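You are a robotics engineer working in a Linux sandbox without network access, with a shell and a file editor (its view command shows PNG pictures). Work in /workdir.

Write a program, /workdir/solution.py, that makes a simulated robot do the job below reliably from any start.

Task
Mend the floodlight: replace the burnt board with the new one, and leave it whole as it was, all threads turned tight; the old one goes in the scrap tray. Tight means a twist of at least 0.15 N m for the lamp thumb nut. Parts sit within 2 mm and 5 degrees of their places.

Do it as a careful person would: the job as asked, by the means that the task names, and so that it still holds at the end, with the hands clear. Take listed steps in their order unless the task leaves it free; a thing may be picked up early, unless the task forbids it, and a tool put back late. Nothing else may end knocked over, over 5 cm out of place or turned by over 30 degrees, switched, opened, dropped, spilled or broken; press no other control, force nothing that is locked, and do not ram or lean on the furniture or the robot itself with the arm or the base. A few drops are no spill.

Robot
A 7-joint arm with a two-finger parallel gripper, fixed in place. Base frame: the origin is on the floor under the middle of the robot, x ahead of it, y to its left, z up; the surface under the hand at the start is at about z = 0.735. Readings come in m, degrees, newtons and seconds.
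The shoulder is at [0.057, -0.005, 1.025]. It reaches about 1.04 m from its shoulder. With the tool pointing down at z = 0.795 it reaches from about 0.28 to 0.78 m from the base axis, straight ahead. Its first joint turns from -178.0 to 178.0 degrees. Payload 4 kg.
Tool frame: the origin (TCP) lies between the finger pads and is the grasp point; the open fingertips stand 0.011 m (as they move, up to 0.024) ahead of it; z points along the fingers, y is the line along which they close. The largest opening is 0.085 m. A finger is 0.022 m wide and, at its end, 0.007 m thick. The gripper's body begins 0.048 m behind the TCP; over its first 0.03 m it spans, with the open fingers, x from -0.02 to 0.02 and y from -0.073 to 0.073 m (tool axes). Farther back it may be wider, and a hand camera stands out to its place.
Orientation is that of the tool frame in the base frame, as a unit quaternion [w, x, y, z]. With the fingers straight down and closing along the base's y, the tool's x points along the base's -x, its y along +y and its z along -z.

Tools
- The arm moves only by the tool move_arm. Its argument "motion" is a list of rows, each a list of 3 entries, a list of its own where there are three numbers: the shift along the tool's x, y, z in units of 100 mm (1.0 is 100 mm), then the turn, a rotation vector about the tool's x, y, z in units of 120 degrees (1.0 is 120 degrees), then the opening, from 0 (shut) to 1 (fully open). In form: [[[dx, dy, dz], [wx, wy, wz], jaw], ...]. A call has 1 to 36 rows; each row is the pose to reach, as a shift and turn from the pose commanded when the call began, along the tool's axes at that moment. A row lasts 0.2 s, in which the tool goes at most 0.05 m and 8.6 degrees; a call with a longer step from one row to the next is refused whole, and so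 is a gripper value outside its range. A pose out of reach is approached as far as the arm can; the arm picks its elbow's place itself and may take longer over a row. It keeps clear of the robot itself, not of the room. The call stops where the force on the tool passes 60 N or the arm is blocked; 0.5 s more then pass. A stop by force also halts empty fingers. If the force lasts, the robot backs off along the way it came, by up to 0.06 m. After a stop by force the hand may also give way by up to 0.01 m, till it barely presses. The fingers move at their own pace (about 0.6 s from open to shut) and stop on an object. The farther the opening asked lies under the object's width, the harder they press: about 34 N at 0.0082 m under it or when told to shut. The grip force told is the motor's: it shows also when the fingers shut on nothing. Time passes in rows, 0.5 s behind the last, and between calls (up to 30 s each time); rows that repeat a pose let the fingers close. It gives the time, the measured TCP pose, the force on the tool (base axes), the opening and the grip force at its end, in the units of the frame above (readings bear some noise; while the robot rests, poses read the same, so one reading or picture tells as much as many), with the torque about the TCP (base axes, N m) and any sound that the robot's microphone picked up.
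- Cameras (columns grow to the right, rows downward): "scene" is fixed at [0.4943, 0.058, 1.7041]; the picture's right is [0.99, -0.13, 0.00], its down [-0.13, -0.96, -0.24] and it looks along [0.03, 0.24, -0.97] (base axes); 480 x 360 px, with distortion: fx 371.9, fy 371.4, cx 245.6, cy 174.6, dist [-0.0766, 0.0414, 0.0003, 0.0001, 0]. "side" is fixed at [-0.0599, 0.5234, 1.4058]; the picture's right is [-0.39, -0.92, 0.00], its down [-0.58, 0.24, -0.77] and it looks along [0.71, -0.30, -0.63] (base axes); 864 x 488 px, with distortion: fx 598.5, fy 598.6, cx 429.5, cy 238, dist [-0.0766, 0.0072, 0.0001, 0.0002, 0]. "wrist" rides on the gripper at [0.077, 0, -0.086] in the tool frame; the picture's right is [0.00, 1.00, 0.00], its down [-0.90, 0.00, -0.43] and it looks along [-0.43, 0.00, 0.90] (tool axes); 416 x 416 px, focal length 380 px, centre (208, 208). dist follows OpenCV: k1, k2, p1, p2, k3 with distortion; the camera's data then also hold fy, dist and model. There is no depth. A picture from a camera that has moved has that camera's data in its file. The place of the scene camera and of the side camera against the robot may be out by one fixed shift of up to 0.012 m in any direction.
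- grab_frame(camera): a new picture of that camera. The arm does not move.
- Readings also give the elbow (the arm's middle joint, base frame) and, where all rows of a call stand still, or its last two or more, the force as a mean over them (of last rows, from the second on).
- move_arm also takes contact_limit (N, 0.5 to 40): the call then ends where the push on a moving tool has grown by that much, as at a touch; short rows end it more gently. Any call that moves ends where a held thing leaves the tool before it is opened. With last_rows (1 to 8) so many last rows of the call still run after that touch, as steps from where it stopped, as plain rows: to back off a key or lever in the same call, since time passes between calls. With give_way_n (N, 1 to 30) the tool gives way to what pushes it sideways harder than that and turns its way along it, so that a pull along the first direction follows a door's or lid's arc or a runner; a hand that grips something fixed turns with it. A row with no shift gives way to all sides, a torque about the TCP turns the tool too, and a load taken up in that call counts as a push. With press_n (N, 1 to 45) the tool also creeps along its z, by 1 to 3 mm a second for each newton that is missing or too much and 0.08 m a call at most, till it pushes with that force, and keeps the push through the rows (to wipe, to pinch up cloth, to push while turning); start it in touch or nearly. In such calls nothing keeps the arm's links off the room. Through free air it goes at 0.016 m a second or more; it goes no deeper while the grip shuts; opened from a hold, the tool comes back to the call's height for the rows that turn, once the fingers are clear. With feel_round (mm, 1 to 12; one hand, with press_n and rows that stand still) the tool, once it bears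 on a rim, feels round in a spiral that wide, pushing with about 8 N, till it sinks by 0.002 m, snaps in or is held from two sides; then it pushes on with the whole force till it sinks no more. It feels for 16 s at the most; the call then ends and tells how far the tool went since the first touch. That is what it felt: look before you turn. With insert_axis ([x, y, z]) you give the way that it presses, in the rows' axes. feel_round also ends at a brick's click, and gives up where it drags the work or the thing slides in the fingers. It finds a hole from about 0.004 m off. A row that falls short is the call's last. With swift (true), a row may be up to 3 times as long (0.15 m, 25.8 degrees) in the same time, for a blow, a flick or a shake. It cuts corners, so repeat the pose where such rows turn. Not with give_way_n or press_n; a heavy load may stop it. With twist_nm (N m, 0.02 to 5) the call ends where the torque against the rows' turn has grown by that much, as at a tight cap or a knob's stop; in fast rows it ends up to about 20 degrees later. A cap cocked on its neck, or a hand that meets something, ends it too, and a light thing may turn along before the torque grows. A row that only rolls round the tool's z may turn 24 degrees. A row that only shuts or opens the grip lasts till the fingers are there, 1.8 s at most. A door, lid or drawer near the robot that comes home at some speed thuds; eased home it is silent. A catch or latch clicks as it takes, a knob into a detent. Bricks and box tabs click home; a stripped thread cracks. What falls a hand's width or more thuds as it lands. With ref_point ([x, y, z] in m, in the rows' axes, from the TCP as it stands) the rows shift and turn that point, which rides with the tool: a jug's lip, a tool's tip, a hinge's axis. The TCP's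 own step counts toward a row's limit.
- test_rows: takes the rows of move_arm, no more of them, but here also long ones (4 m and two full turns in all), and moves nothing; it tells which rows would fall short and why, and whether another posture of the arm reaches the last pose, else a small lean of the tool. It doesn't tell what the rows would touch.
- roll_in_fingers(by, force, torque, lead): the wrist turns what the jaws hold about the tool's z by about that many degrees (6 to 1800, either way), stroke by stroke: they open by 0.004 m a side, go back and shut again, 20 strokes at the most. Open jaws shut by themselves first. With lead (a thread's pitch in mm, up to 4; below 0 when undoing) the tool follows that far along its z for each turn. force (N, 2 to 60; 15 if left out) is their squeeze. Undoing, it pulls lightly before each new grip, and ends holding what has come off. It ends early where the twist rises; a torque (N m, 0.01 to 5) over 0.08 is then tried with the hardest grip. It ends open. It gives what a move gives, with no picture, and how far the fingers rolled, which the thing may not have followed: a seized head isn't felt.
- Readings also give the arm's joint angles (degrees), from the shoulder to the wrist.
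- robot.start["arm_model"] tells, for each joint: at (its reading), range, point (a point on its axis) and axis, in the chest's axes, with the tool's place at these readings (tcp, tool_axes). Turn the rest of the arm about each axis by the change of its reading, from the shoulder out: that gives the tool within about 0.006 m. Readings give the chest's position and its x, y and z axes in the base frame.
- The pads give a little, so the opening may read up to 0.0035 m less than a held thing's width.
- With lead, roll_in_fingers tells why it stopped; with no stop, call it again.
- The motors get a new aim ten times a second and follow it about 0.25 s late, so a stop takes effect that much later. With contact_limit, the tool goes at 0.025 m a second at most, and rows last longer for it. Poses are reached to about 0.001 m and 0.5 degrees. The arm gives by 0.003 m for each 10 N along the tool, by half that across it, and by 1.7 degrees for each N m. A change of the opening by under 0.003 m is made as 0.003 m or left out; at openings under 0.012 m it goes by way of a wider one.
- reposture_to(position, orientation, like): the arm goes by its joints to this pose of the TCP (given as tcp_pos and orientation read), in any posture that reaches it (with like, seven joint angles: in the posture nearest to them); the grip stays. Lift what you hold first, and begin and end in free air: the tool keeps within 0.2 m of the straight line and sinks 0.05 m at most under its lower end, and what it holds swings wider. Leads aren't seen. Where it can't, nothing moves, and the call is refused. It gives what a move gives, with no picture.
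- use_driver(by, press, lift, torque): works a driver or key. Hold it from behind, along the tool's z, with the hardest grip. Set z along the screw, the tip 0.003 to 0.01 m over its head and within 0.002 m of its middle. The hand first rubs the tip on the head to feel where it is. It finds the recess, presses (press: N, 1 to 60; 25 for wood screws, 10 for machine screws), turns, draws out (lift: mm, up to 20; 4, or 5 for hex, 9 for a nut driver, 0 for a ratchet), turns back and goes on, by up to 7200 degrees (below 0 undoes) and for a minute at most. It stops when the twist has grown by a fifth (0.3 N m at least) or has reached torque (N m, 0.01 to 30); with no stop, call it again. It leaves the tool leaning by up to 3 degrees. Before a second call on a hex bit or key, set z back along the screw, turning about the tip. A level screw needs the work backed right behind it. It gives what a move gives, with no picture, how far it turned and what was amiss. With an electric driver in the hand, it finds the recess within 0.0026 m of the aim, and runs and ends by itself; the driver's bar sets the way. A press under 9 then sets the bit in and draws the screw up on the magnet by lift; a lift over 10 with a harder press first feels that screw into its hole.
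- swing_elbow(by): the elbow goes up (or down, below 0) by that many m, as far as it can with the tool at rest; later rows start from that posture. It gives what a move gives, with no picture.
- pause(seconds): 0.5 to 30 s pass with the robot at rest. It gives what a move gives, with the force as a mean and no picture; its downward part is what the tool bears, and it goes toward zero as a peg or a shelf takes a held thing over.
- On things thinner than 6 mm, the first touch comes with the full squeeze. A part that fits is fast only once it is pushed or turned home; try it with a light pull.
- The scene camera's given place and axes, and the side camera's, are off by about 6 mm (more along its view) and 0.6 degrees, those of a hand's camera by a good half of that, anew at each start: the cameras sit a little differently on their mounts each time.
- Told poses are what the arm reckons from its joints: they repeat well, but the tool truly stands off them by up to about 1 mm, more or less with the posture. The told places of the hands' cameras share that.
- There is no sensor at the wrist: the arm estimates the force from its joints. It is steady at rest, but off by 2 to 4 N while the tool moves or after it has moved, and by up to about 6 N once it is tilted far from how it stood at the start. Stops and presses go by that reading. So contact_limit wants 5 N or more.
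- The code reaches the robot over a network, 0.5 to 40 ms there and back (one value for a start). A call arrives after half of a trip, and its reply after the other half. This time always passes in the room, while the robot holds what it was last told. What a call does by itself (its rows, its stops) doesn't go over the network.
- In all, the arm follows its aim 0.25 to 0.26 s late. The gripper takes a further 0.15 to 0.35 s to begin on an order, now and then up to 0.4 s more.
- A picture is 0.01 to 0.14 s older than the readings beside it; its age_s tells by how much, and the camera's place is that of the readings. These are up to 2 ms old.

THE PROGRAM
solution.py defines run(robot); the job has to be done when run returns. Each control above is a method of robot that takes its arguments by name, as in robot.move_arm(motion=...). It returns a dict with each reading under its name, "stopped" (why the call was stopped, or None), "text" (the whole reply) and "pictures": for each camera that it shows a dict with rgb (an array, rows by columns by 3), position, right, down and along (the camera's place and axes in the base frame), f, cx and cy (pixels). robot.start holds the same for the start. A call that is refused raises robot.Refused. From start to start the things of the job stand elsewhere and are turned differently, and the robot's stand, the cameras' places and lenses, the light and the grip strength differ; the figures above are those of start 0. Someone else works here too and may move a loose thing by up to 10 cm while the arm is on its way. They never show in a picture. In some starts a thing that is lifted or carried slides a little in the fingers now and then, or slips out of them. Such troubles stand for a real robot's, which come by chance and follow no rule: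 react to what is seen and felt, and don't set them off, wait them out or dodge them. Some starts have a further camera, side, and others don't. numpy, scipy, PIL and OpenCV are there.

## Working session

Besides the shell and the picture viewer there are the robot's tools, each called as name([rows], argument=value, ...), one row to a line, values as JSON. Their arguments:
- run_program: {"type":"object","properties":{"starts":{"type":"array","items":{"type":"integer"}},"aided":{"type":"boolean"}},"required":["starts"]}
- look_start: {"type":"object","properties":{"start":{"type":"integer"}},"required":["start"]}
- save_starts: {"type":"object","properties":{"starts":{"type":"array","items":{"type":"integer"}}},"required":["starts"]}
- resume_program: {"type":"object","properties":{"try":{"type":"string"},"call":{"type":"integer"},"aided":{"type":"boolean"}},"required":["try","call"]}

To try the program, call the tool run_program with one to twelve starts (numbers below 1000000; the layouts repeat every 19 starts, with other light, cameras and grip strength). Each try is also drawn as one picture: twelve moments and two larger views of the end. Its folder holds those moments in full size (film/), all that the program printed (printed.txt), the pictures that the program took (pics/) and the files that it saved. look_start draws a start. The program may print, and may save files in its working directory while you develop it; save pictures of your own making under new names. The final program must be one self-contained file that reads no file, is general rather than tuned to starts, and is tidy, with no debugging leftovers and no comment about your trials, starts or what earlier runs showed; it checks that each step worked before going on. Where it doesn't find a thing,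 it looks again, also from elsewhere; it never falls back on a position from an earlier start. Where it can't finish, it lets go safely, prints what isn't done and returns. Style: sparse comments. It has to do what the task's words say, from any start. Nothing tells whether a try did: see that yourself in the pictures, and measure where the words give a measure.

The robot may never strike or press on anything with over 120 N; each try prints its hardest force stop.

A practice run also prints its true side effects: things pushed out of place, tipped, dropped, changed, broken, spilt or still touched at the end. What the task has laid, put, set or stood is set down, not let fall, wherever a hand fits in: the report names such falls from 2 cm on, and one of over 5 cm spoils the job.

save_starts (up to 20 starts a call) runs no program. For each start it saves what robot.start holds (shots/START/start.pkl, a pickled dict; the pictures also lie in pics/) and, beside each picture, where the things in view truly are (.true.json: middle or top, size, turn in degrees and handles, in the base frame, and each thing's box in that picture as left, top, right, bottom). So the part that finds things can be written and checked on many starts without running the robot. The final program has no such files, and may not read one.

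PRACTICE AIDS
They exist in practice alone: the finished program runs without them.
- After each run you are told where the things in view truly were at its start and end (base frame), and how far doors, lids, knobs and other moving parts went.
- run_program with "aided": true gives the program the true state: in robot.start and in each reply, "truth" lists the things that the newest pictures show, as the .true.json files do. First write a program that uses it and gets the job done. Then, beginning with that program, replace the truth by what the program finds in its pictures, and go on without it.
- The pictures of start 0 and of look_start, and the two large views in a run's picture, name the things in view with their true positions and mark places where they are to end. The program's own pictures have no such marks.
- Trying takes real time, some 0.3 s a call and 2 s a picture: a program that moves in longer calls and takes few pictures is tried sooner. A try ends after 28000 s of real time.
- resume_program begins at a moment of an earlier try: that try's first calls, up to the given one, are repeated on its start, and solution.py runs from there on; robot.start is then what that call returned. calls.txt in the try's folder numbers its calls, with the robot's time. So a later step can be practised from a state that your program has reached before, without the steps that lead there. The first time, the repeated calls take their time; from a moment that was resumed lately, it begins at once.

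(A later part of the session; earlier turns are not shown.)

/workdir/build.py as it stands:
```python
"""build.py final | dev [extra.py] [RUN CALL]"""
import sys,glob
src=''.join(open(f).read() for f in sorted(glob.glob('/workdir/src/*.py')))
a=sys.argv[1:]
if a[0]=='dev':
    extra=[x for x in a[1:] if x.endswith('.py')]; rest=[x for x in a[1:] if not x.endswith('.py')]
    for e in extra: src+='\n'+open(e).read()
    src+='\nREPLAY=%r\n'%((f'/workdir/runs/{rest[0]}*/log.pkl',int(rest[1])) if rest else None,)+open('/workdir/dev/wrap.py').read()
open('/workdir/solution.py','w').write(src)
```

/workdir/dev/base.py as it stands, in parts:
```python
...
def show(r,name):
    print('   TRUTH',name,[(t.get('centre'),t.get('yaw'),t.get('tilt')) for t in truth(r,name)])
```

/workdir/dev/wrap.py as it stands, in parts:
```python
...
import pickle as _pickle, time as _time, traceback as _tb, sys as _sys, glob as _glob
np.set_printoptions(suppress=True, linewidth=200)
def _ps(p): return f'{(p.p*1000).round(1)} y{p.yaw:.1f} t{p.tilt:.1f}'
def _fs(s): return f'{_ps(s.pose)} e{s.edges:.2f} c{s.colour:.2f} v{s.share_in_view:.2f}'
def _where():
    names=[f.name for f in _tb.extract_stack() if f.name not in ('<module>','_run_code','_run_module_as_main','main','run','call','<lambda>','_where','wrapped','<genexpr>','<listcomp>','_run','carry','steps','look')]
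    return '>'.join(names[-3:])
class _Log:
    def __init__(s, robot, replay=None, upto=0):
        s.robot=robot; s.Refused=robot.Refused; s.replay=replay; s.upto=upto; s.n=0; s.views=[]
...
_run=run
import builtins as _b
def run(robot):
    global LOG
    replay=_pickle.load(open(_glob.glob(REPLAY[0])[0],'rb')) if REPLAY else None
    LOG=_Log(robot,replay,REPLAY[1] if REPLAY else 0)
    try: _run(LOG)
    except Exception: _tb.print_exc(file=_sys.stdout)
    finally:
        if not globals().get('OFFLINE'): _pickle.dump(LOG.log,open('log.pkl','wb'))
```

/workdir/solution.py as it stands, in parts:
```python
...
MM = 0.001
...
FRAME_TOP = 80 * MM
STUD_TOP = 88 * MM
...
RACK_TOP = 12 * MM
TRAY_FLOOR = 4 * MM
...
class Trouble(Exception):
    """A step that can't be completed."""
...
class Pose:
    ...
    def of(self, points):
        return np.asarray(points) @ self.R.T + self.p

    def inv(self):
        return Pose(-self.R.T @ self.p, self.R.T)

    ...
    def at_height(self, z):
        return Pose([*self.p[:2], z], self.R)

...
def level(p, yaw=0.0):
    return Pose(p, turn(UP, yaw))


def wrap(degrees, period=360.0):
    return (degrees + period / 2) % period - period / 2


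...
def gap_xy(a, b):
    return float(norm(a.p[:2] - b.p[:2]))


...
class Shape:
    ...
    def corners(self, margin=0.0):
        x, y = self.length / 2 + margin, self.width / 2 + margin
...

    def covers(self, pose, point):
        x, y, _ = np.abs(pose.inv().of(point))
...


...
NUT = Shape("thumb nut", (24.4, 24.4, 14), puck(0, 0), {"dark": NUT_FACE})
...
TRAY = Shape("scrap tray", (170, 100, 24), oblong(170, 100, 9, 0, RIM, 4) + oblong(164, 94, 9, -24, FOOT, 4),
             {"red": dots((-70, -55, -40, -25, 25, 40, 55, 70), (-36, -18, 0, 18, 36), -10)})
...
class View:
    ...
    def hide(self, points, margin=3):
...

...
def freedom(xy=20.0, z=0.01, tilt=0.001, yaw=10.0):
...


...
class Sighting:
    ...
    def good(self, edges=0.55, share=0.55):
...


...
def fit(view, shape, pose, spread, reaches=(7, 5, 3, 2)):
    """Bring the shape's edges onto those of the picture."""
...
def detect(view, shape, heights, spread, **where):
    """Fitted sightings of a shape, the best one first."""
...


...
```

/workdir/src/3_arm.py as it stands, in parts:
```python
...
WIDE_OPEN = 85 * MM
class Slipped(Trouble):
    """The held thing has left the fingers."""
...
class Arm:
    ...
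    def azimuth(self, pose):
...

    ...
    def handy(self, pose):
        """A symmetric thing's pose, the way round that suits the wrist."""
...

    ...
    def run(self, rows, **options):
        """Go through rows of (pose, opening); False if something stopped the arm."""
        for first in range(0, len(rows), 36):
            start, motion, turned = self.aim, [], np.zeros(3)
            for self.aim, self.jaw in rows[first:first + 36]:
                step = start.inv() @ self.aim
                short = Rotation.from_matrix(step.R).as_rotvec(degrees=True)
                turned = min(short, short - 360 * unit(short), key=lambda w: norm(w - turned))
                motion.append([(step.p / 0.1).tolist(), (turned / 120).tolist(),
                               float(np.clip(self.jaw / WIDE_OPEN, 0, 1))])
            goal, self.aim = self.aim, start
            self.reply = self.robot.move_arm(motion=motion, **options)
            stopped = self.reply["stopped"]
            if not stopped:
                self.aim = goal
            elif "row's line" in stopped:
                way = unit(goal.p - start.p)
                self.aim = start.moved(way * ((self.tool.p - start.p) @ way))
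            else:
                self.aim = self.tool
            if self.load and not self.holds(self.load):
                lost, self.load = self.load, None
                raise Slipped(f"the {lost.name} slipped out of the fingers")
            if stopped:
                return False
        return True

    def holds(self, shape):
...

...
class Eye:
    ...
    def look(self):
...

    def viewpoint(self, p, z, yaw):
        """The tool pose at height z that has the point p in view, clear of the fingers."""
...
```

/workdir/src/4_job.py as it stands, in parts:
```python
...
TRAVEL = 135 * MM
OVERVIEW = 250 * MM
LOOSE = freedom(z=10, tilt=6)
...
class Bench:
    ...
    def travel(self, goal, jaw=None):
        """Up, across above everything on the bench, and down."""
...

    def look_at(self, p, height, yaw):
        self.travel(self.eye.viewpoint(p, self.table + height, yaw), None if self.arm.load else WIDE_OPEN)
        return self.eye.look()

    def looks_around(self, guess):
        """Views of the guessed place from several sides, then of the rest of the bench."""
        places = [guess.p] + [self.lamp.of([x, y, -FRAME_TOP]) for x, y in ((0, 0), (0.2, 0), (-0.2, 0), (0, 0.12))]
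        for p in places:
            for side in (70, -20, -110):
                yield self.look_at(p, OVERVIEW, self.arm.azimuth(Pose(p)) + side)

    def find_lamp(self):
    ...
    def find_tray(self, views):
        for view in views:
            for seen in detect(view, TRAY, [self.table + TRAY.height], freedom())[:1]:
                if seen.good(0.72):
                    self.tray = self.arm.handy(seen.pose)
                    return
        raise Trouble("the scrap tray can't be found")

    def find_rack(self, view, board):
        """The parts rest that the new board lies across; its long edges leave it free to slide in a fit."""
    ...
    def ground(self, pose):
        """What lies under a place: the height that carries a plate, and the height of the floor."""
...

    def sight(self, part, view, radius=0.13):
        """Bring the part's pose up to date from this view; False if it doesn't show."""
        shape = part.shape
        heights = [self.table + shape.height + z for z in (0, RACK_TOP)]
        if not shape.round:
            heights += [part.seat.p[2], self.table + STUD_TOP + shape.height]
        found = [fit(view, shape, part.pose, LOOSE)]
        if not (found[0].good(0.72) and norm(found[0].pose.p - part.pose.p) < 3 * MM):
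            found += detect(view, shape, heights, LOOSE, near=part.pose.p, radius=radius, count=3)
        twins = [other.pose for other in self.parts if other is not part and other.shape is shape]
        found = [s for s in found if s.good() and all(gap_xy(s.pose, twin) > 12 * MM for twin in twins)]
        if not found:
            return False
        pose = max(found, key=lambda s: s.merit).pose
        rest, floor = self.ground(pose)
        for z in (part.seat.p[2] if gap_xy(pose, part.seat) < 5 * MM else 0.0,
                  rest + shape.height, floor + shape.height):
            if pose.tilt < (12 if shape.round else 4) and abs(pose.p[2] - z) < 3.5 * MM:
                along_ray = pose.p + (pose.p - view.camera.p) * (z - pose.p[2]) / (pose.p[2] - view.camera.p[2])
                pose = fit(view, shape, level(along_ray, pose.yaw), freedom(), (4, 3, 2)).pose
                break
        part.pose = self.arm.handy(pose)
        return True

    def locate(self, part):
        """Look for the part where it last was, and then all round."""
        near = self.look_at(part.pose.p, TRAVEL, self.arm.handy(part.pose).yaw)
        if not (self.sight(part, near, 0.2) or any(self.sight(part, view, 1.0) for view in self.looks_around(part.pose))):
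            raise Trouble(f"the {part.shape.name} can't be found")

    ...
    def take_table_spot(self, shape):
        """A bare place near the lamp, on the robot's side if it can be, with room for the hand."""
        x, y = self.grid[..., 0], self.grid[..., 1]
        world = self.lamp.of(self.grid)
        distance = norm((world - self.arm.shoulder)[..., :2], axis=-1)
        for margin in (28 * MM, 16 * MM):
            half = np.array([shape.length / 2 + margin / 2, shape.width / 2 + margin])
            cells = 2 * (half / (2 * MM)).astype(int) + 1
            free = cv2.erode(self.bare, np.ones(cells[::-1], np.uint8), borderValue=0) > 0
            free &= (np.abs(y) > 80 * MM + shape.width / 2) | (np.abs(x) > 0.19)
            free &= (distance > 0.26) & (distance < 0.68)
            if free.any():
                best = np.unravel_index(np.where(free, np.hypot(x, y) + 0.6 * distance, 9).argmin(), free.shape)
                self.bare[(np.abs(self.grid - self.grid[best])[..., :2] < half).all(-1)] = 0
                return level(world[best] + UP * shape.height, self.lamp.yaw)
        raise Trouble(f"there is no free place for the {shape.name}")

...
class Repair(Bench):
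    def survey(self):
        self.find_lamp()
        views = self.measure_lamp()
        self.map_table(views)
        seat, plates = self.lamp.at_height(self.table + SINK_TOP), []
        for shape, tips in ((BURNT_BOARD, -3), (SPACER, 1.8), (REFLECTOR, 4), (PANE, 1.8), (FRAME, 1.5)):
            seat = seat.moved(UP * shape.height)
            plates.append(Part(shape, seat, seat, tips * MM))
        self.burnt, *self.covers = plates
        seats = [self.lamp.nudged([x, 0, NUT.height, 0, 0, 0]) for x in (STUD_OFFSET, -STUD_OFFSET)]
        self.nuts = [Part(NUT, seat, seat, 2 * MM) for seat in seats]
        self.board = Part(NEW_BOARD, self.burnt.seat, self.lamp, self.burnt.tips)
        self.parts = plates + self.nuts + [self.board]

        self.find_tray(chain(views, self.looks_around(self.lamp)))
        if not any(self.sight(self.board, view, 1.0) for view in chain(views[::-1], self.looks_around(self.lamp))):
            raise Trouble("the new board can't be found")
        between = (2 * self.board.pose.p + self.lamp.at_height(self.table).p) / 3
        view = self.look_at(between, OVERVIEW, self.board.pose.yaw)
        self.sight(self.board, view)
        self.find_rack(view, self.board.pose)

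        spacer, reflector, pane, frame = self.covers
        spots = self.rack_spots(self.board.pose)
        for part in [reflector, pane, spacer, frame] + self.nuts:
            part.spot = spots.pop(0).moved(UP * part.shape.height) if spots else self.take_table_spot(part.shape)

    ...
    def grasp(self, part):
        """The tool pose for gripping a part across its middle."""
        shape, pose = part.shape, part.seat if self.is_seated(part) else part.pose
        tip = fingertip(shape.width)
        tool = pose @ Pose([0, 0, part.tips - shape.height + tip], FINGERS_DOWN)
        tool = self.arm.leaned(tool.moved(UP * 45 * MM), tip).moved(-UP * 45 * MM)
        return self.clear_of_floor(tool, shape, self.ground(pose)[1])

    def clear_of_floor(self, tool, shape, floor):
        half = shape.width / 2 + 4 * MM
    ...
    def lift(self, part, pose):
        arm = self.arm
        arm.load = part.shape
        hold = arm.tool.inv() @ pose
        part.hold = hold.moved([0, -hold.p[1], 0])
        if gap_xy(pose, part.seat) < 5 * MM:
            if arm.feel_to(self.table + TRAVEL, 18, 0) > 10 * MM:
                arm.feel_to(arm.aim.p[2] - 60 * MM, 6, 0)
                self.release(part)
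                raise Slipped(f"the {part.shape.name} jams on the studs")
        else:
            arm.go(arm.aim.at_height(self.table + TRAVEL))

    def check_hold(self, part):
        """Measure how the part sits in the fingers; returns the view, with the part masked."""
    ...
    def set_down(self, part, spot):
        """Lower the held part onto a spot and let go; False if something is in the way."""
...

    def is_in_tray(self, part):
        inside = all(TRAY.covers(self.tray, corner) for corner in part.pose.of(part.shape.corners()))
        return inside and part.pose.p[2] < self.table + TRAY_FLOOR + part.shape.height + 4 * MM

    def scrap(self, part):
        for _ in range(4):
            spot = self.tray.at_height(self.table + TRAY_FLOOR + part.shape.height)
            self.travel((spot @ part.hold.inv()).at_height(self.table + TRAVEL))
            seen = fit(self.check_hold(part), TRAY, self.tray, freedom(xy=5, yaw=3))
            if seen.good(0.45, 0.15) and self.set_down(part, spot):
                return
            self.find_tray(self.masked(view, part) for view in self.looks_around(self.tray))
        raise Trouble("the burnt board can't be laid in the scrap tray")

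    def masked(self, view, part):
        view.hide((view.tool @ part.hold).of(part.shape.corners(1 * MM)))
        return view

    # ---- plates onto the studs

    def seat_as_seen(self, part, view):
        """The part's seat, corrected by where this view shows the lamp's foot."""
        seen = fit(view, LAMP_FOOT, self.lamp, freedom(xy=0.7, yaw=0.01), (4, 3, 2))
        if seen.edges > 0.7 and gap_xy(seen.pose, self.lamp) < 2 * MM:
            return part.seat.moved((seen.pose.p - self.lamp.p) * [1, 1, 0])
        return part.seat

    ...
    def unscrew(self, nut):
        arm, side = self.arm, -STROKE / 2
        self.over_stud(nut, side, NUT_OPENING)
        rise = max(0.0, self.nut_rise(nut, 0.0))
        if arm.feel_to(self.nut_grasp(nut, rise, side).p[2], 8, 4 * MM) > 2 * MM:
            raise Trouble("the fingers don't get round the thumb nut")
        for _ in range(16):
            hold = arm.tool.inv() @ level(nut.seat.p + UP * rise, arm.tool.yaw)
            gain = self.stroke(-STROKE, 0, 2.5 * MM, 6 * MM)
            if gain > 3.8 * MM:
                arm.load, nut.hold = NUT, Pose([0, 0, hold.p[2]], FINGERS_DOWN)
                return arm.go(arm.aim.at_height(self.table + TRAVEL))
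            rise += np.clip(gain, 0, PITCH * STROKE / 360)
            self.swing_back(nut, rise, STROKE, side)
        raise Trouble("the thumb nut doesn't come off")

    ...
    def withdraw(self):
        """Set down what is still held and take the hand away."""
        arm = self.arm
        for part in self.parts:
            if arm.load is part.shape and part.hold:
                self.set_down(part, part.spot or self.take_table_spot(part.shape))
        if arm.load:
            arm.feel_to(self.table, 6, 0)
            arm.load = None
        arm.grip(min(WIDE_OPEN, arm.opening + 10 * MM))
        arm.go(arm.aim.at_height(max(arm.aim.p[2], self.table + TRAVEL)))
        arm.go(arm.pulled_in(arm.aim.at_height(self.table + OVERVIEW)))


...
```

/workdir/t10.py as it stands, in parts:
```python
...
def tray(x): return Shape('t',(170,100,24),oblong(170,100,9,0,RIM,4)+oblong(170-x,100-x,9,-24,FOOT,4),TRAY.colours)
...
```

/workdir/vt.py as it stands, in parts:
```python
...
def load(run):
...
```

```bash
cd /workdir && df -h . | tail -1; du -sh runs/008_start1 runs/008_start1/*; ls runs/008_start1/pics | head -8; tail -5 runs/008_start1/calls.txt; grep -i "sound\|heard\|click\|thud" runs/008_start*/printed.txt | head; python3 - <<'E'
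import pickle
L=pickle.load(open('runs/008_start1/log.pkl','rb'))
print(L[337][2]['text'])
print({k:(type(v)) for k,v in L[338][2].items()}, L[338][2]['pictures']['wrist'].keys())
print([n for n,l in enumerate(L) if l[2].get('pictures') and l[0]!='grab_frame'])
E
```

```text
/dev/vda        252G  1.8G   80G   3% /
75M	runs/008_start1
000_scene.json
000_scene.png
000_side.json
000_side.png
000_wrist.json
000_wrist.png
003_wrist.json
003_wrist.png
339 822.4 s move_arm
340 822.4 s grab_frame
341 823.5 s move_arm
342 824.4 s move_arm
343 825.9 s move_arm
time: 820.8
tcp_pos: [0.6123, 0.2582, 0.8401]
orientation: [-0.001, 1.0, -0.006, 0.0]
contact_force: [0.0, 1.1, 2.4]
mean force: [-0.05, 1.1, 2.47]
wrist_torque: [-0.16, -0.05, 0.11]
grip_width: 0.0367
finger_force: 0.0
joint angles: [5.5, 59.6, -47.0, 63.9, 41.4, 72.1, -49.8]
elbow: [0.42, 0.0269, 1.242]
chest position: [0.0001, -0.0001, 1.0249]
chest axes: [[1.0, 0.0, 0.0], [0.0, 1.0, 0.0], [0.0, 0.0, 1.0]]
fingers rolled: 18.0
strokes: 2
stopped: the twist at the wrist rose to the torque asked for
{'stopped': <class 'NoneType'>, 'text': <class 'str'>, 'taken': <class 'str'>, 'pictures': <class 'dict'>} dict_keys(['position', 'right', 'down', 'along', 'f', 'cx', 'cy', 'age_s', 'rgb'])
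[0]
```

```bash
cd /workdir && ls -l --time-style=full-iso solution.py runs/008_start*/log.pkl runs/008_start*/film.png | awk '{print $7,$9}' && python3 - <<'E'
s=open('src/3_arm.py').read()
s=s.replace('''            if self.load and not self.holds(self.load):
                lost, self.load = self.load, None
                raise Slipped(f"the {lost.name} slipped out of the fingers")''','''            if self.load and not self.holds(self.load.shape):
                lost, self.load = self.load, None
                raise Slipped(f"the {lost.shape.name} slipped out of the fingers")''')
open('src/3_arm.py','w').write(s)

s=open('src/4_job.py').read()
s=s.replace('''    def look_at(self, p, height, yaw):
        self.travel(self.eye.viewpoint(p, self.table + height, yaw), None if self.arm.load else WIDE_OPEN)
        return self.eye.look()
''','''    def look_at(self, p, height, yaw):
        """A view of the place p; past the held part, if there is one."""
        load = self.arm.load
        if load:
            p = level(p, yaw).of([0, 0.11 * np.sign(wrap(self.arm.azimuth(Pose(p)) - yaw + 180)), 0])
        self.travel(self.eye.viewpoint(p, self.table + height, yaw), None if load else WIDE_OPEN)
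        view = self.eye.look()
        if load:
            view.hide((view.tool @ load.hold).of(load.shape.corners(1 * MM)))
        return view
''')
s=s.replace('''        places = [guess.p] + [self.lamp.of([x, y, -FRAME_TOP]) for x, y in ((0, 0), (0.2, 0), (-0.2, 0), (0, 0.12))]
        for p in places:
            for side in (70, -20, -110):
                yield self.look_at(p, OVERVIEW, self.arm.azimuth(Pose(p)) + side)
''','''        bench = [self.lamp.of([x, y, -FRAME_TOP]) for x, y in ((0.17, 0), (0, 0.12), (-0.17, 0), (0, -0.05))]
        sides = (70, -20, -110)
        for p, side in [(guess.p, side) for side in sides] + [(p, side) for side in sides for p in bench]:
            yield self.look_at(p, OVERVIEW, self.arm.azimuth(Pose(p)) + side)
''')
s=s.replace('''                if seen.good(0.72):
                    self.tray''','''                if seen.good(0.72) or seen.good(0.9, 0.42):
                    self.tray''')
old=s[s.index('    def sight(self'):s.index('    def locate(')]
new='''    def sight(self, part, view, radius=0.13):
        """Bring the part's pose up to date from this view; False if it doesn't show."""
        shape = part.shape
        found = [fit(view, shape, part.pose, LOOSE)]
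        if not (found[0].good(0.72) and norm(found[0].pose.p - part.pose.p) < 4 * MM):
            found += detect(view, shape, [self.table + shape.height + z for z in (0, RACK_TOP)], LOOSE,
                            near=part.pose.p, radius=radius, count=3)
            found += detect(view, shape, [part.seat.p[2], self.table + STUD_TOP + shape.height], LOOSE,
                            near=self.lamp.p, radius=0.05, count=2)
        twins = [other.pose for other in self.parts if other is not part and other.shape is shape]
        found = [s for s in found if s.good() and all(gap_xy(s.pose, twin) > 12 * MM for twin in twins)]
        if not found:
            return False
        pose = max(found, key=lambda s: s.merit).pose
        levels = [z + shape.height for z in (*self.ground(pose), self.table, self.table + RACK_TOP)]
        for z in [part.seat.p[2]] * (gap_xy(pose, part.seat) < 5 * MM) + levels:
            if pose.tilt < (12 if shape.round else 4) and abs(pose.p[2] - z) < 5 * MM:
                along_ray = pose.p + (pose.p - view.camera.p) * (z - pose.p[2]) / (pose.p[2] - view.camera.p[2])
                pose = fit(view, shape, level(along_ray, pose.yaw), freedom(), (4, 3, 2)).pose
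                break
        part.pose = self.arm.handy(pose)
        return True

'''
s=s.replace(old,new)
s=s.replace('''        return self.clear_of_floor(tool, shape, self.ground(pose)[1])

''','''        return self.clear_of_floor(tool, shape, min(self.ground(pose)[1], pose.p[2] - shape.height))

''')
s=s.replace("        arm.load = part.shape\n","        arm.load = part\n")
s=s.replace("arm.load, nut.hold = NUT, Pose","arm.load, nut.hold = nut, Pose")
old=s[s.index('    def is_in_tray('):s.index('    # ---- plates onto the studs')]
new='''    def is_in_tray(self, part):
        self.find_tray(self.masked(view, part) for view in self.looks_around(self.tray))
        inside = all(TRAY.covers(self.tray, corner) for corner in part.pose.of(part.shape.corners()))
        return inside and part.pose.p[2] < self.table + TRAY_FLOOR + part.shape.height + 4 * MM

    def masked(self, view, part):
        view.hide(part.pose.of(part.shape.corners()), 1)
        return view

    def scrap(self, part):
        for _ in range(4):
            spot = self.tray.at_height(self.table + TRAY_FLOOR + part.shape.height)
            self.travel((spot @ part.hold.inv()).at_height(self.table + TRAVEL))
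            seen = fit(self.check_hold(part), TRAY, self.tray, freedom(xy=3, yaw=2))
            if (seen.edges > 0.5 or seen.share_in_view < 0.08) and self.set_down(part, spot):
                return
            self.find_tray(self.looks_around(self.tray))
        raise Trouble("the burnt board can't be laid in the scrap tray")

'''
s=s.replace(old,new)
s=s.replace('''        for part in self.parts:
            if arm.load is part.shape and part.hold:
                self.set_down(part, part.spot or self.take_table_spot(part.shape))
''','''        if arm.load:
            self.set_down(arm.load, arm.load.spot or self.tray.at_height(self.table + TRAY_FLOOR + 3 * MM))
''')
s=s.replace('''        self.sight(self.board, view)
        self.find_rack(view, self.board.pose)
''','''        self.sight(self.board, view)
        self.board.spot = self.board.pose
        self.find_rack(view, self.board.pose)
''')
s=s.replace('''        for margin in (28 * MM, 16 * MM):
''','''        for margin, side in ((26 * MM, y), (17 * MM, y), (17 * MM, np.abs(y)), (12 * MM, np.abs(y))):
''')
s=s.replace("free &= (np.abs(y) > 80 * MM + shape.width / 2) | (np.abs(x) > 0.19)","free &= (side > 80 * MM + shape.width / 2) | (np.abs(x) > 0.19) & (side > 0)")
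s=s.replace("        x, y = self.grid[..., 0], self.grid[..., 1]\n","        x, y = self.grid[..., 0], self.grid[..., 1] * np.sign(self.lamp.inv().of(self.arm.shoulder)[1])\n")
open('src/4_job.py','w').write(s)

s=open('dev/wrap.py').read()
s=s.replace("import builtins as _b\n","")
s=s.replace("np.set_printoptions(suppress=True, linewidth=200)","""np.set_printoptions(suppress=True, linewidth=200)
import builtins as _b
_txt=None if globals().get('OFFLINE') else open('log.txt','w')
def print(*a):
    line=' '.join(str(x) for x in a)
    if _txt: _txt.write(line+'\\n'); _txt.flush()
    if not _txt or not (line[0] in ' 0123456789' or line.startswith('done')): _b.print(LOG.n,line)""")
s=s.replace("except Exception: _tb.print_exc(file=_sys.stdout)","except Exception: print(_tb.format_exc())")
open('dev/wrap.py','w').write(s)
E
python3 build.py dev; python3 -c "import ast;ast.parse(open('solution.py').read())"
```

```text
00:00:00.000000000 runs/008_start1/film.png
07:42:48.919743306 runs/008_start1/log.pkl
00:00:00.000000000 runs/008_start17/film.png
07:36:41.299759816 runs/008_start17/log.pkl
00:00:00.000000000 runs/008_start3/film.png
07:36:23.459760617 runs/008_start3/log.pkl
07:29:52.618319484 solution.py
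```

run_program(starts=[0,2,3,4,5,6,7,17])

```text
start 0: the program ran to its end; ended at 855 s after 349 calls; force stops 0; side effects: none; picture: runs/009_start0/film.png
truly, at the start (base frame, m): new board middle [0.463, 0.49, 0.749], turned -43.0 degrees; spacer plate middle [0.541, 0.258, 0.78], turned -45.0 degrees; reflector block middle [0.541, 0.258, 0.792], turned -45.0 degrees; cover pane middle [0.541, 0.258, 0.804], turned -45.0 degrees; front frame middle [0.541, 0.258, 0.811], turned -45.0 degrees; lamp thumb nut middle [0.506, 0.293, 0.822], turned -45.0 degrees; lamp thumb nut middle [0.576, 0.223, 0.822], turned -45.0 degrees; burnt board middle [0.541, 0.258, 0.775], turned -45.0 degrees; scrap tray top [0.722, 0.148, 0.739], turned -47.0 degrees
truly, at the end (base frame, m): new board middle [0.541, 0.258, 0.775], turned -45.0 degrees; spacer plate middle [0.541, 0.259, 0.78], turned -45.0 degrees; reflector block middle [0.542, 0.259, 0.792], turned -45.0 degrees; cover pane middle [0.541, 0.258, 0.804], turned -45.0 degrees; front frame middle [0.541, 0.259, 0.811], turned -45.0 degrees; lamp thumb nut middle [0.506, 0.293, 0.822], turned 46.0 degrees; lamp thumb nut middle [0.576, 0.223, 0.822], turned 52.0 degrees; burnt board middle [0.719, 0.148, 0.741], turned -137.0 degrees; scrap tray top [0.723, 0.149, 0.739], turned -47.0 degrees; scrap tray middle [0.723, 0.149, 0.747], turned -47.0 degrees; ribbed parts rest middle [0.391, 0.414, 0.741], turned -43.0 degrees; leaflet middle [0.713, 0.528, 0.868], turned -46.0 degrees
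truly, parts that move: blue shipping box right side turns from 90 (shut) to 0 (open) degrees: 0 at the start, 0 to 0 on the way, 0 at the end; blue shipping box right back ear turns from 90 (shut) to 0 (open) degrees: 0 at the start, 0 to 0 on the way, 0 at the end; blue shipping box right lid wing turns from 90 (shut) to 0 (open) degrees: 0 at the start, 0 to 0 on the way, 0 at the end; blue shipping box right front ear turns from 90 (shut) to 0 (open) degrees: -0 at the start, -0 to -0 on the way, -0 at the end; blue shipping box front wall turns from 90 (shut) to 0 (open) degrees: -0 at the start, -0 to -0 on the way, -0 at the end
346 The floodlight is mended.

start 2: the program ran to its end; ended at 676 s after 333 calls; force stops 0; side effects: none; picture: runs/009_start2/film.png
truly, at the start (base frame, m): new board middle [0.396, 0.522, 0.749], turned -55.0 degrees; spacer plate middle [0.4, 0.329, 0.78], turned -45.0 degrees; reflector block middle [0.4, 0.329, 0.792], turned -45.0 degrees; cover pane middle [0.4, 0.329, 0.804], turned -45.0 degrees; front frame middle [0.4, 0.329, 0.811], turned -45.0 degrees; lamp thumb nut middle [0.364, 0.364, 0.822], turned -45.0 degrees; lamp thumb nut middle [0.435, 0.293, 0.822], turned -45.0 degrees; burnt board middle [0.4, 0.329, 0.775], turned -45.0 degrees; scrap tray top [0.585, 0.237, 0.739], turned -25.0 degrees; o-ring tin middle [0.131, 0.541, 0.744], turned -37.0 degrees; blue shipping box right front ear middle [0.017, 0.554, 0.736], turned to -0.0 degrees (shut 90.0, open 0.0); ribbed parts rest middle [0.31, 0.462, 0.741], turned -55.0 degrees; blue shipping box right side middle [0.079, 0.616, 0.736], turned to 0.0 degrees (shut 90.0, open 0.0); spare cell case middle [0.209, 0.619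, 0.744], turned -49.0 degrees
truly, at the end (base frame, m): new board middle [0.399, 0.329, 0.775], turned -45.0 degrees; spacer plate middle [0.4, 0.329, 0.78], turned -45.0 degrees; reflector block middle [0.399, 0.329, 0.792], turned -45.0 degrees; cover pane middle [0.399, 0.328, 0.804], turned -45.0 degrees; front frame middle [0.4, 0.329, 0.811], turned -45.0 degrees; lamp thumb nut middle [0.364, 0.364, 0.822], turned 49.0 degrees; lamp thumb nut middle [0.381, 0.264, 0.742], turned 47.0 degrees; burnt board middle [0.588, 0.243, 0.741], turned -115.0 degrees; scrap tray top [0.585, 0.237, 0.739], turned -25.0 degrees; scrap tray middle [0.585, 0.237, 0.747], turned -25.0 degrees; ribbed parts rest middle [0.31, 0.462, 0.741], turned -55.0 degrees; leaflet middle [0.676, 0.526, 0.868], turned -45.0 degrees; o-ring tin middle [0.131, 0.541, 0.744], turned -37.0 degrees
truly, parts that move: blue shipping box right front ear turns from 90 (shut) to 0 (open) degrees: -0 at the start, -0 to -0 on the way, -0 at the end; blue shipping box right side turns from 90 (shut) to 0 (open) degrees: 0 at the start, 0 to 0 on the way, 0 at the end; blue shipping box right back ear turns from 90 (shut) to 0 (open) degrees: 0 at the start, 0 to 0 on the way, 0 at the end; blue shipping box right lid wing turns from 90 (shut) to 0 (open) degrees: 0 at the start, 0 to 0 on the way, 0 at the end
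330 Not done, from this step on: screw a thumb nut tight (the thumb nut can't be gripped).

start 3: the program ran to its end; ended at 787 s after 320 calls; force stops 0; side effects: none; picture: runs/009_start3/film.png
truly, at the start (base frame, m): new board middle [0.453, 0.476, 0.749], turned -54.0 degrees; spacer plate middle [0.541, 0.329, 0.78], turned -45.0 degrees; reflector block middle [0.541, 0.329, 0.792], turned -45.0 degrees; cover pane middle [0.541, 0.329, 0.804], turned -45.0 degrees; front frame middle [0.541, 0.329, 0.811], turned -45.0 degrees; lamp thumb nut middle [0.506, 0.364, 0.822], turned -45.0 degrees; lamp thumb nut middle [0.576, 0.293, 0.822], turned -45.0 degrees; burnt board middle [0.541, 0.329, 0.775], turned -45.0 degrees; scrap tray top [0.668, 0.216, 0.739], turned -24.0 degrees; blue shipping box right front ear middle [0.159, 0.554, 0.736], turned to -0.0 degrees (shut 90.0, open 0.0); o-ring tin middle [0.272, 0.541, 0.744], turned -37.0 degrees; blue shipping box inner wall middle [0.04, 0.598, 0.736], turned to -0.0 degrees (shut 90.0, open 0.0); blue shipping box right side middle [0.221, 0.616, 0.736], turned to 0.0 degrees (shut 90.0, open 0.0); blue shipping box wall top middle [0.059, 0.617, 0.736], turned to -0.0 degrees (shut 90.0, open 0.0); blue shipping box front wall middle [0.078, 0.637, 0.736], turned to -0.0 degrees (shut 90.0, open 0.0); ribbed parts rest middle [0.368, 0.414, 0.741], turned -54.0 degrees
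truly, at the end (base frame, m): new board middle [0.54, 0.328, 0.775], turned -45.0 degrees; spacer plate middle [0.541, 0.329, 0.78], turned -45.0 degrees; reflector block middle [0.54, 0.329, 0.792], turned -45.0 degrees; cover pane middle [0.54, 0.329, 0.804], turned -45.0 degrees; front frame middle [0.541, 0.329, 0.811], turned -45.0 degrees; lamp thumb nut middle [0.506, 0.364, 0.822], turned 55.0 degrees; lamp thumb nut middle [0.576, 0.293, 0.822], turned 48.0 degrees; burnt board middle [0.667, 0.216, 0.741], turned -114.0 degrees; scrap tray top [0.668, 0.216, 0.739], turned -24.0 degrees; scrap tray middle [0.668, 0.216, 0.747], turned -24.0 degrees; leaflet middle [0.806, 0.454, 0.868], turned -42.0 degrees; ribbed parts rest middle [0.368, 0.414, 0.741], turned -54.0 degrees
truly, parts that move: blue shipping box right front ear turns from 90 (shut) to 0 (open) degrees: -0 at the start, -0 to -0 on the way, -0 at the end; blue shipping box inner wall turns from 90 (shut) to 0 (open) degrees: -0 at the start, -0 to -0 on the way, -0 at the end; blue shipping box right side turns from 90 (shut) to 0 (open) degrees: 0 at the start, 0 to 0 on the way, 0 at the end; blue shipping box wall top turns from 90 (shut) to 0 (open) degrees: -0 at the start, -0 to -0 on the way, -0 at the end; blue shipping box front wall turns from 90 (shut) to 0 (open) degrees: -0 at the start, -0 to -0 on the way, -0 at the end; blue shipping box right back ear turns from 90 (shut) to 0 (open) degrees: 0 at the start, 0 to 0 on the way, 0 at the end; blue shipping box right lid wing turns from 90 (shut) to 0 (open) degrees: 0 at the start, 0 to 0 on the way, 0 at the end
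317 The floodlight is mended.

start 4: the program ran to its end; ended at 872 s after 360 calls; force stops 0; side effects: none; picture: runs/009_start4/film.png
truly, at the start (base frame, m): new board middle [0.47, 0.595, 0.749], turned -55.0 degrees; spacer plate middle [0.47, 0.4, 0.78], turned -45.0 degrees; reflector block middle [0.47, 0.4, 0.792], turned -45.0 degrees; cover pane middle [0.47, 0.4, 0.804], turned -45.0 degrees; front frame middle [0.47, 0.4, 0.811], turned -45.0 degrees; lamp thumb nut middle [0.435, 0.435, 0.822], turned -45.0 degrees; lamp thumb nut middle [0.506, 0.364, 0.822], turned -45.0 degrees; burnt board middle [0.47, 0.4, 0.775], turned -45.0 degrees; scrap tray top [0.667, 0.364, 0.739], turned -61.0 degrees; ribbed parts rest middle [0.385, 0.534, 0.741], turned -55.0 degrees; o-ring tin middle [0.202, 0.612, 0.744], turned -37.0 degrees
truly, at the end (base frame, m): new board middle [0.471, 0.399, 0.775], turned -45.0 degrees; spacer plate middle [0.471, 0.399, 0.78], turned -45.0 degrees; reflector block middle [0.471, 0.399, 0.792], turned -45.0 degrees; cover pane middle [0.47, 0.4, 0.804], turned -44.0 degrees; front frame middle [0.471, 0.399, 0.811], turned -45.0 degrees; lamp thumb nut middle [0.435, 0.435, 0.822], turned 51.0 degrees; lamp thumb nut middle [0.506, 0.364, 0.822], turned 43.0 degrees; burnt board middle [0.658, 0.361, 0.741], turned -151.0 degrees; scrap tray top [0.667, 0.365, 0.739], turned -61.0 degrees; scrap tray middle [0.667, 0.365, 0.747], turned -61.0 degrees; ribbed parts rest middle [0.385, 0.534, 0.741], turned -55.0 degrees; leaflet middle [0.746, 0.605, 0.868], turned -44.0 degrees
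truly, parts that move: blue shipping box right side turns from 90 (shut) to 0 (open) degrees: 0 at the start, 0 to 0 on the way, 0 at the end; blue shipping box right back ear turns from 90 (shut) to 0 (open) degrees: 0 at the start, 0 to 0 on the way, 0 at the end; blue shipping box right front ear turns from 90 (shut) to 0 (open) degrees: -0 at the start, -0 to -0 on the way, -0 at the end; blue shipping box right lid wing turns from 90 (shut) to 0 (open) degrees: 0 at the start, 0 to 0 on the way, 0 at the end
260 the front frame slipped out of the fingers
357 The floodlight is mended.

start 5: the program ran to its end; ended at 818 s after 327 calls; force stops 0; side effects: none; picture: runs/009_start5/film.png
truly, at the start (base frame, m): new board middle [0.321, 0.552, 0.749], turned -65.0 degrees; spacer plate middle [0.4, 0.4, 0.78], turned -45.0 degrees; reflector block middle [0.4, 0.4, 0.792], turned -45.0 degrees; cover pane middle [0.4, 0.4, 0.804], turned -45.0 degrees; front frame middle [0.4, 0.4, 0.811], turned -45.0 degrees; lamp thumb nut middle [0.364, 0.435, 0.822], turned -45.0 degrees; lamp thumb nut middle [0.435, 0.364, 0.822], turned -45.0 degrees; burnt board middle [0.4, 0.4, 0.775], turned -45.0 degrees; scrap tray top [0.531, 0.214, 0.739], turned -62.0 degrees; ribbed parts rest middle [0.226, 0.507, 0.741], turned -65.0 degrees; scrap tray middle [0.531, 0.214, 0.747], turned -62.0 degrees; o-ring tin middle [0.131, 0.612, 0.744], turned -37.0 degrees
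truly, at the end (base frame, m): new board middle [0.399, 0.4, 0.775], turned -45.0 degrees; spacer plate middle [0.4, 0.4, 0.78], turned -45.0 degrees; reflector block middle [0.4, 0.4, 0.792], turned -45.0 degrees; cover pane middle [0.399, 0.4, 0.804], turned -45.0 degrees; front frame middle [0.4, 0.4, 0.811], turned -45.0 degrees; lamp thumb nut middle [0.364, 0.435, 0.822], turned 59.0 degrees; lamp thumb nut middle [0.435, 0.364, 0.822], turned 45.0 degrees; burnt board middle [0.53, 0.215, 0.741], turned -152.0 degrees; scrap tray top [0.531, 0.214, 0.739], turned -62.0 degrees; scrap tray middle [0.531, 0.214, 0.747], turned -62.0 degrees; ribbed parts rest middle [0.226, 0.507, 0.741], turned -65.0 degrees; leaflet middle [0.723, 0.527, 0.868], turned -54.0 degrees
truly, parts that move: blue shipping box right side turns from 90 (shut) to 0 (open) degrees: 0 at the start, 0 to 0 on the way, 0 at the end; blue shipping box right lid wing turns from 90 (shut) to 0 (open) degrees: 0 at the start, 0 to 0 on the way, 0 at the end; blue shipping box right front ear turns from 90 (shut) to 0 (open) degrees: -0 at the start, -0 to -0 on the way, -0 at the end; blue shipping box front wall turns from 90 (shut) to 0 (open) degrees: -0 at the start, -0 to -0 on the way, -0 at the end; blue shipping box inner wall turns from 90 (shut) to 0 (open) degrees: -0 at the start, -0 to -0 on the way, -0 at the end; blue shipping box wall top turns from 90 (shut) to 0 (open) degrees: -0 at the start, -0 to -0 on the way, -0 at the end; blue shipping box back wall turns from 90 (shut) to 0 (open) degrees: -0 at the start, -0 to -0 on the way, -0 at the end
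324 The floodlight is mended.

start 6: the program ran to its end; ended at 452 s after 221 calls; force stops 0; side effects: none; picture: runs/009_start6/film.png
truly, at the start (base frame, m): new board middle [0.433, 0.581, 0.749], turned -62.0 degrees; spacer plate middle [0.435, 0.435, 0.78], turned -45.0 degrees; reflector block middle [0.435, 0.435, 0.792], turned -45.0 degrees; cover pane middle [0.435, 0.435, 0.804], turned -45.0 degrees; front frame middle [0.435, 0.435, 0.811], turned -45.0 degrees; lamp thumb nut middle [0.4, 0.47, 0.822], turned -45.0 degrees; lamp thumb nut middle [0.47, 0.4, 0.822], turned -45.0 degrees; burnt board middle [0.435, 0.435, 0.775], turned -45.0 degrees; scrap tray top [0.565, 0.373, 0.739], turned -23.0 degrees; ribbed parts rest middle [0.34, 0.532, 0.741], turned -62.0 degrees
truly, at the end (base frame, m): new board middle [0.433, 0.582, 0.749], turned -62.0 degrees; spacer plate middle [0.366, 0.547, 0.75], turned -62.0 degrees; reflector block middle [0.237, 0.478, 0.756], turned -62.0 degrees; cover pane middle [0.302, 0.512, 0.75], turned -62.0 degrees; front frame middle [0.357, 0.349, 0.739], turned -45.0 degrees; lamp thumb nut middle [0.44, 0.295, 0.742], turned 37.0 degrees; lamp thumb nut middle [0.261, 0.391, 0.742], turned 32.0 degrees; burnt board middle [0.435, 0.435, 0.775], turned -45.0 degrees; scrap tray top [0.565, 0.373, 0.739], turned -23.0 degrees; ribbed parts rest middle [0.34, 0.532, 0.741], turned -62.0 degrees; spare cell case middle [0.244, 0.725, 0.744], turned -49.0 degrees; o-ring tin middle [0.166, 0.647, 0.744], turned -37.0 degrees; scrap tray middle [0.565, 0.373, 0.747], turned -23.0 degrees; leaflet middle [0.693, 0.608, 0.868], turned -39.0 degrees; blue shipping box right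 back ear middle [0.175, 0.782, 0.736], turned to 0.0 degrees (shut 90.0, open 0.0); blue shipping box right side middle [0.115, 0.722, 0.736], turned to 0.0 degrees (shut 90.0, open 0.0)
truly, parts that move: blue shipping box right side turns from 90 (shut) to 0 (open) degrees: 0 at the start, 0 to 0 on the way, 0 at the end; blue shipping box right back ear turns from 90 (shut) to 0 (open) degrees: 0 at the start, 0 to 0 on the way, 0 at the end; blue shipping box right front ear turns from 90 (shut) to 0 (open) degrees: -0 at the start, -0 to -0 on the way, -0 at the end
218 Not done, from this step on: take off the spacer plate (the spacer plate doesn't get to its place).

start 7: the program ran to its end; ended at 756 s after 333 calls; force stops 0; side effects: none; picture: runs/009_start7/film.png
truly, at the start (base frame, m): new board middle [0.345, 0.601, 0.749], turned -40.0 degrees; spacer plate middle [0.47, 0.4, 0.78], turned -45.0 degrees; reflector block middle [0.47, 0.4, 0.792], turned -45.0 degrees; cover pane middle [0.47, 0.4, 0.804], turned -45.0 degrees; front frame middle [0.47, 0.4, 0.811], turned -45.0 degrees; lamp thumb nut middle [0.435, 0.435, 0.822], turned -45.0 degrees; lamp thumb nut middle [0.506, 0.364, 0.822], turned -45.0 degrees; burnt board middle [0.47, 0.4, 0.775], turned -45.0 degrees; scrap tray top [0.614, 0.331, 0.739], turned -41.0 degrees; ribbed parts rest middle [0.277, 0.521, 0.741], turned -40.0 degrees; o-ring tin middle [0.202, 0.612, 0.744], turned -37.0 degrees; scrap tray middle [0.614, 0.331, 0.747], turned -41.0 degrees; spare cell case middle [0.279, 0.689, 0.744], turned -49.0 degrees
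truly, at the end (base frame, m): new board middle [0.47, 0.4, 0.775], turned -45.0 degrees; spacer plate middle [0.47, 0.4, 0.78], turned -45.0 degrees; reflector block middle [0.47, 0.4, 0.792], turned -45.0 degrees; cover pane middle [0.47, 0.4, 0.804], turned -45.0 degrees; front frame middle [0.47, 0.4, 0.811], turned -45.0 degrees; lamp thumb nut middle [0.435, 0.435, 0.822], turned 46.0 degrees; lamp thumb nut middle [0.506, 0.364, 0.822], turned 47.0 degrees; burnt board middle [0.613, 0.331, 0.741], turned -132.0 degrees; scrap tray top [0.614, 0.331, 0.739], turned -41.0 degrees; scrap tray middle [0.614, 0.331, 0.747], turned -41.0 degrees; leaflet middle [0.742, 0.554, 0.868], turned -53.0 degrees; ribbed parts rest middle [0.277, 0.521, 0.741], turned -40.0 degrees
truly, parts that move: blue shipping box right back ear turns from 90 (shut) to 0 (open) degrees: 0 at the start, 0 to 0 on the way, 0 at the end; blue shipping box right lid wing turns from 90 (shut) to 0 (open) degrees: 0 at the start, 0 to 0 on the way, 0 at the end; blue shipping box right front ear turns from 90 (shut) to 0 (open) degrees: -0 at the start, -0 to -0 on the way, -0 at the end; blue shipping box front wall turns from 90 (shut) to 0 (open) degrees: -0 at the start, -0 to -0 on the way, -0 at the end; blue shipping box inner wall turns from 90 (shut) to 0 (open) degrees: -0 at the start, -0 to -0 on the way, -0 at the end; blue shipping box wall top turns from 90 (shut) to 0 (open) degrees: -0 at the start, -0 to -0 on the way, -0 at the end; blue shipping box back wall turns from 90 (shut) to 0 (open) degrees: -0 at the start, -0 to -0 on the way, -0 at the end
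330 The floodlight is mended.

start 17: the program ran to its end; ended at 794 s after 332 calls; force stops 0; side effects: none; picture: runs/009_start17/film.png
truly, at the start (base frame, m): new board middle [0.465, 0.643, 0.749], turned -35.0 degrees; spacer plate middle [0.541, 0.47, 0.78], turned -45.0 degrees; reflector block middle [0.541, 0.47, 0.792], turned -45.0 degrees; cover pane middle [0.541, 0.47, 0.804], turned -45.0 degrees; front frame middle [0.541, 0.47, 0.811], turned -45.0 degrees; lamp thumb nut middle [0.506, 0.506, 0.822], turned -45.0 degrees; lamp thumb nut middle [0.576, 0.435, 0.822], turned -45.0 degrees; burnt board middle [0.541, 0.47, 0.775], turned -45.0 degrees; scrap tray top [0.689, 0.32, 0.739], turned -98.0 degrees; scrap tray middle [0.689, 0.32, 0.747], turned -98.0 degrees
truly, at the end (base frame, m): new board middle [0.541, 0.47, 0.775], turned -45.0 degrees; spacer plate middle [0.541, 0.47, 0.78], turned -45.0 degrees; reflector block middle [0.541, 0.47, 0.792], turned -45.0 degrees; cover pane middle [0.541, 0.47, 0.804], turned -44.0 degrees; front frame middle [0.541, 0.471, 0.811], turned -45.0 degrees; lamp thumb nut middle [0.506, 0.506, 0.822], turned -16.0 degrees; lamp thumb nut middle [0.576, 0.435, 0.822], turned 51.0 degrees; burnt board middle [0.69, 0.32, 0.741], turned -8.0 degrees; scrap tray top [0.689, 0.321, 0.739], turned -98.0 degrees; scrap tray middle [0.689, 0.321, 0.747], turned -98.0 degrees; ribbed parts rest middle [0.404, 0.557, 0.741], turned -35.0 degrees; leaflet middle [0.777, 0.68, 0.868], turned -44.0 degrees
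truly, parts that move: blue shipping box right side turns from 90 (shut) to 0 (open) degrees: 0 at the start, 0 to 0 on the way, 0 at the end; blue shipping box right back ear turns from 90 (shut) to 0 (open) degrees: 0 at the start, 0 to 0 on the way, 0 at the end; blue shipping box right front ear turns from 90 (shut) to 0 (open) degrees: -0 at the start, -0 to -0 on the way, -0 at the end; blue shipping box right lid wing turns from 90 (shut) to 0 (open) degrees: 0 at the start, 0 to 0 on the way, 0 at the end
329 The floodlight is mended.
```

```bash
cd /workdir && cat > odd.py <<'E'
"""odd.py RUNGLOB : unusual events in the logs"""
import sys,glob,re,numpy as np
for d in sorted(glob.glob(f'runs/{sys.argv[1]}*')):
    try: L=open(d+'/log.txt').read().split('\n')
    except OSError: continue
    print('==',d.split('/')[1]); n=0; step=0; lasth=None; where=''; seen=set()
    for l in L:
        m=re.match(r'(\d+) (PIC )?(\S*)',l)
        if m: n=int(m[1]); where=m[3]
        if l.startswith('done'): step+=1; lasth=None; continue
        out=None
        if l and l[0] not in ' 0123456789': out=l
        elif 'REFUSED' in l or 'sound' in l or 'heard' in l: out=l[:230]
        elif step and 'detect' in l and 'tray' not in l and (n,'d') not in seen: out=l.strip().split('|')[0]; seen.add((n,'d'))
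        elif 'HOLD' in l:
            h=np.array([float(x) for x in re.findall(r'-?\d+\.?\d*',l)])
            if abs(h[0])>1.6 or abs(h[1])>0.9 or abs(h[3:5]).max()>1.6 or (lasth is not None and abs(h-lasth)[:3].max()>0.8): out=l.strip()
            lasth=h
        elif ' fit ' in l and step and (n,'f') not in seen:
            seen.add((n,'f')); e=float(re.search(r' e(\d\.\d+)',l)[1])
            if e<0.62: out=l.strip()
        elif '|' in l and m and 'CONTACT' not in l and 'torque asked' not in l: out=l[:260]
        elif 'CONTACT' in l and re.search('pick_up|unscrew|lift',where): out=l[:120]
        if out: print(f'  s{step} {n} {where.split(">")[-1]}:',out)
E
python3 odd.py 009
```

```text
== 009_start0
  s11 238 : detect cover pane 0.8s [535.2 247.4 739.5] y135.3 t2.2 e0.51 c0.98 v1.00 
  s11 249 check_hold: HOLD [-1.16  0.84 18.75] [ 0.2 -1.7  0.4]
  s11 256 : detect cover pane 0.8s [555.2 262.5 741.4] y135.3 t4.3 e0.50 c0.98 v1.00 
  s15 346 : The floodlight is mended.
== 009_start17
  s8 170 check_hold: HOLD [ 0.72  0.56 13.93] [ 7.3 -0.7 -0.1]
  s8 173 check_hold: HOLD [ 0.77  0.58 13.88] [ 7.5 -0.6 -0.1]
  s11 221 check_hold: HOLD [-0.46  0.81 18.66] [ 0.7 -1.8  0.1]
  s11 224 check_hold: HOLD [-0.5   0.85 18.71] [ 0.5 -1.8  0.1]
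  s15 329 : The floodlight is mended.
== 009_start2
  s8 176 check_hold: HOLD [ 1.67 -0.24 14.07] [-0.2  0.3  0. ]
  s8 179 check_hold: HOLD [ 1.63 -0.26 14.05] [-0.3  0.3  0. ]
  s11 236 : detect cover pane 0.8s [413.6 330.9 737.8] y135.3 t4.1 e0.51 c0.98 v1.00 
  s13 265 check_hold: HOLD [-1.66 -0.28 12.6 ] [-0.1 -0.   2.8]
  s14 294 pick_up: fit thumb nut [400.7 193.  745. ] y134.9 t0.5 e0.01 c0.00 v1.00
  s14 294 pick_up: detect thumb nut 0.1s [383.6 251.3 751.3] y0.0 t0.8 e1.00 c1.00 v1.00 
  s14 298 pick_up: fit thumb nut [381.4 251.3 753.7] y176.0 t0.9 e0.10 c0.67 v1.00
  s14 298 pick_up: detect thumb nut 0.1s [380.7 263.7 749.6] y-0.0 t1.8 e1.00 c1.00 v0.92 
  s14 304 feel_to: 304 pick_up>feel_to t653.0 [381.2 263.9 796.8] F [-1.8, -0.9, 2.3] w32.8/0 j 8 45 -47 110 47 45 97 | stopped in row 2: C
  s14 309 feel_to: 309 pick_up>feel_to t656.7 [381.4 264.3 797. ] F [-1.5, -0.5, 2.9] w32.8/0 j 8 45 -47 110 47 45 97 | stopped in row 2: C
  s14 314 feel_to: 314 pick_up>feel_to t660.5 [381.4 264.4 796.8] F [-1.3, -0.9, 2.4] w32.8/0 j 7 45 -47 110 47 45 97 | stopped in row 2: C
  s14 319 feel_to: 319 pick_up>feel_to t664.1 [381.9 264.6 797.3] F [-0.9, -1.1, 2.9] w32.8/0 j 8 45 -47 110 47 45 97 | stopped in row 2: C
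  s14 324 feel_to: 324 pick_up>feel_to t667.9 [381.9 264.5 797.2] F [-0.8, -2.1, 2.5] w32.8/0 j 8 45 -47 110 47 45 97 | stopped in row 2: C
  s14 329 feel_to: 329 pick_up>feel_to t671.6 [381.8 264.3 796.8] F [-2.1, -1.9, 2.1] w32.8/0 j 7 45 -47 110 47 45 97 | stopped in row 2: C
  s14 330 go: Not done, from this step on: screw a thumb nut tight (the thumb nut can't be gripped).
== 009_start3
  s11 222 check_hold: HOLD [-0.79  0.93 18.23] [ 0.5 -1.3  0.3]
  s11 225 check_hold: HOLD [-0.84  0.99 18.35] [ 0.3 -1.3  0.2]
  s14 304 nut_rise: fit thumb nut [575.4 294.4 831.3] y134.4 t0.0 e0.56 c1.00 v1.00
  s15 317 : The floodlight is mended.
== 009_start4
  s11 245 check_hold: HOLD [-0.58  0.92 20.43] [0.2 2.  0.6]
  s11 248 check_hold: HOLD [-0.58  0.92 20.46] [0.3 2.  0.6]
  s12 260 go: 260 pick_up>lift>go t560.5 [388.4 320.4 842.2] F [-2.2, 0.8, 0.3] w0.5/0 j 15 43 -46 99 38 54 58 | stopped in row 4: the held thing left the tool; the commanded pose is now the measured one 
  s12 260 go: the front frame slipped out of the fingers
  s15 357 : The floodlight is mended.
== 009_start5
  s1 49 : detect thumb nut 0.2s [403.2 262.9 753.6] y-0.0 t0.6 e1.00 c1.00 v1.00 
  s2 72 check_hold: HOLD [-1.72 -0.1  12.69] [-0. -0.  0.]
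  s4 104 check_hold: HOLD [-0.62 -0.15 19.07] [-0.5  3.8  0.2]
  s11 230 : detect cover pane 0.9s [395.  392.7 758.2] y134.5 t2.3 e0.46 c0.98 v1.00 
  s15 324 : The floodlight is mended.
== 009_start6
  s6 218 : Not done, from this step on: take off the spacer plate (the spacer plate doesn't get to its place).
== 009_start7
  s11 222 check_hold: HOLD [-0.96  0.81 20.31] [-0.5 -3.2 -0.1]
  s11 225 check_hold: HOLD [-0.99  0.95 20.22] [-0.3 -3.1 -0.2]
  s11 229 : detect cover pane 0.8s [482.  406.3 742.4] y135.2 t4.6 e0.48 c0.95 v1.00 
  s15 330 : The floodlight is mended.
```

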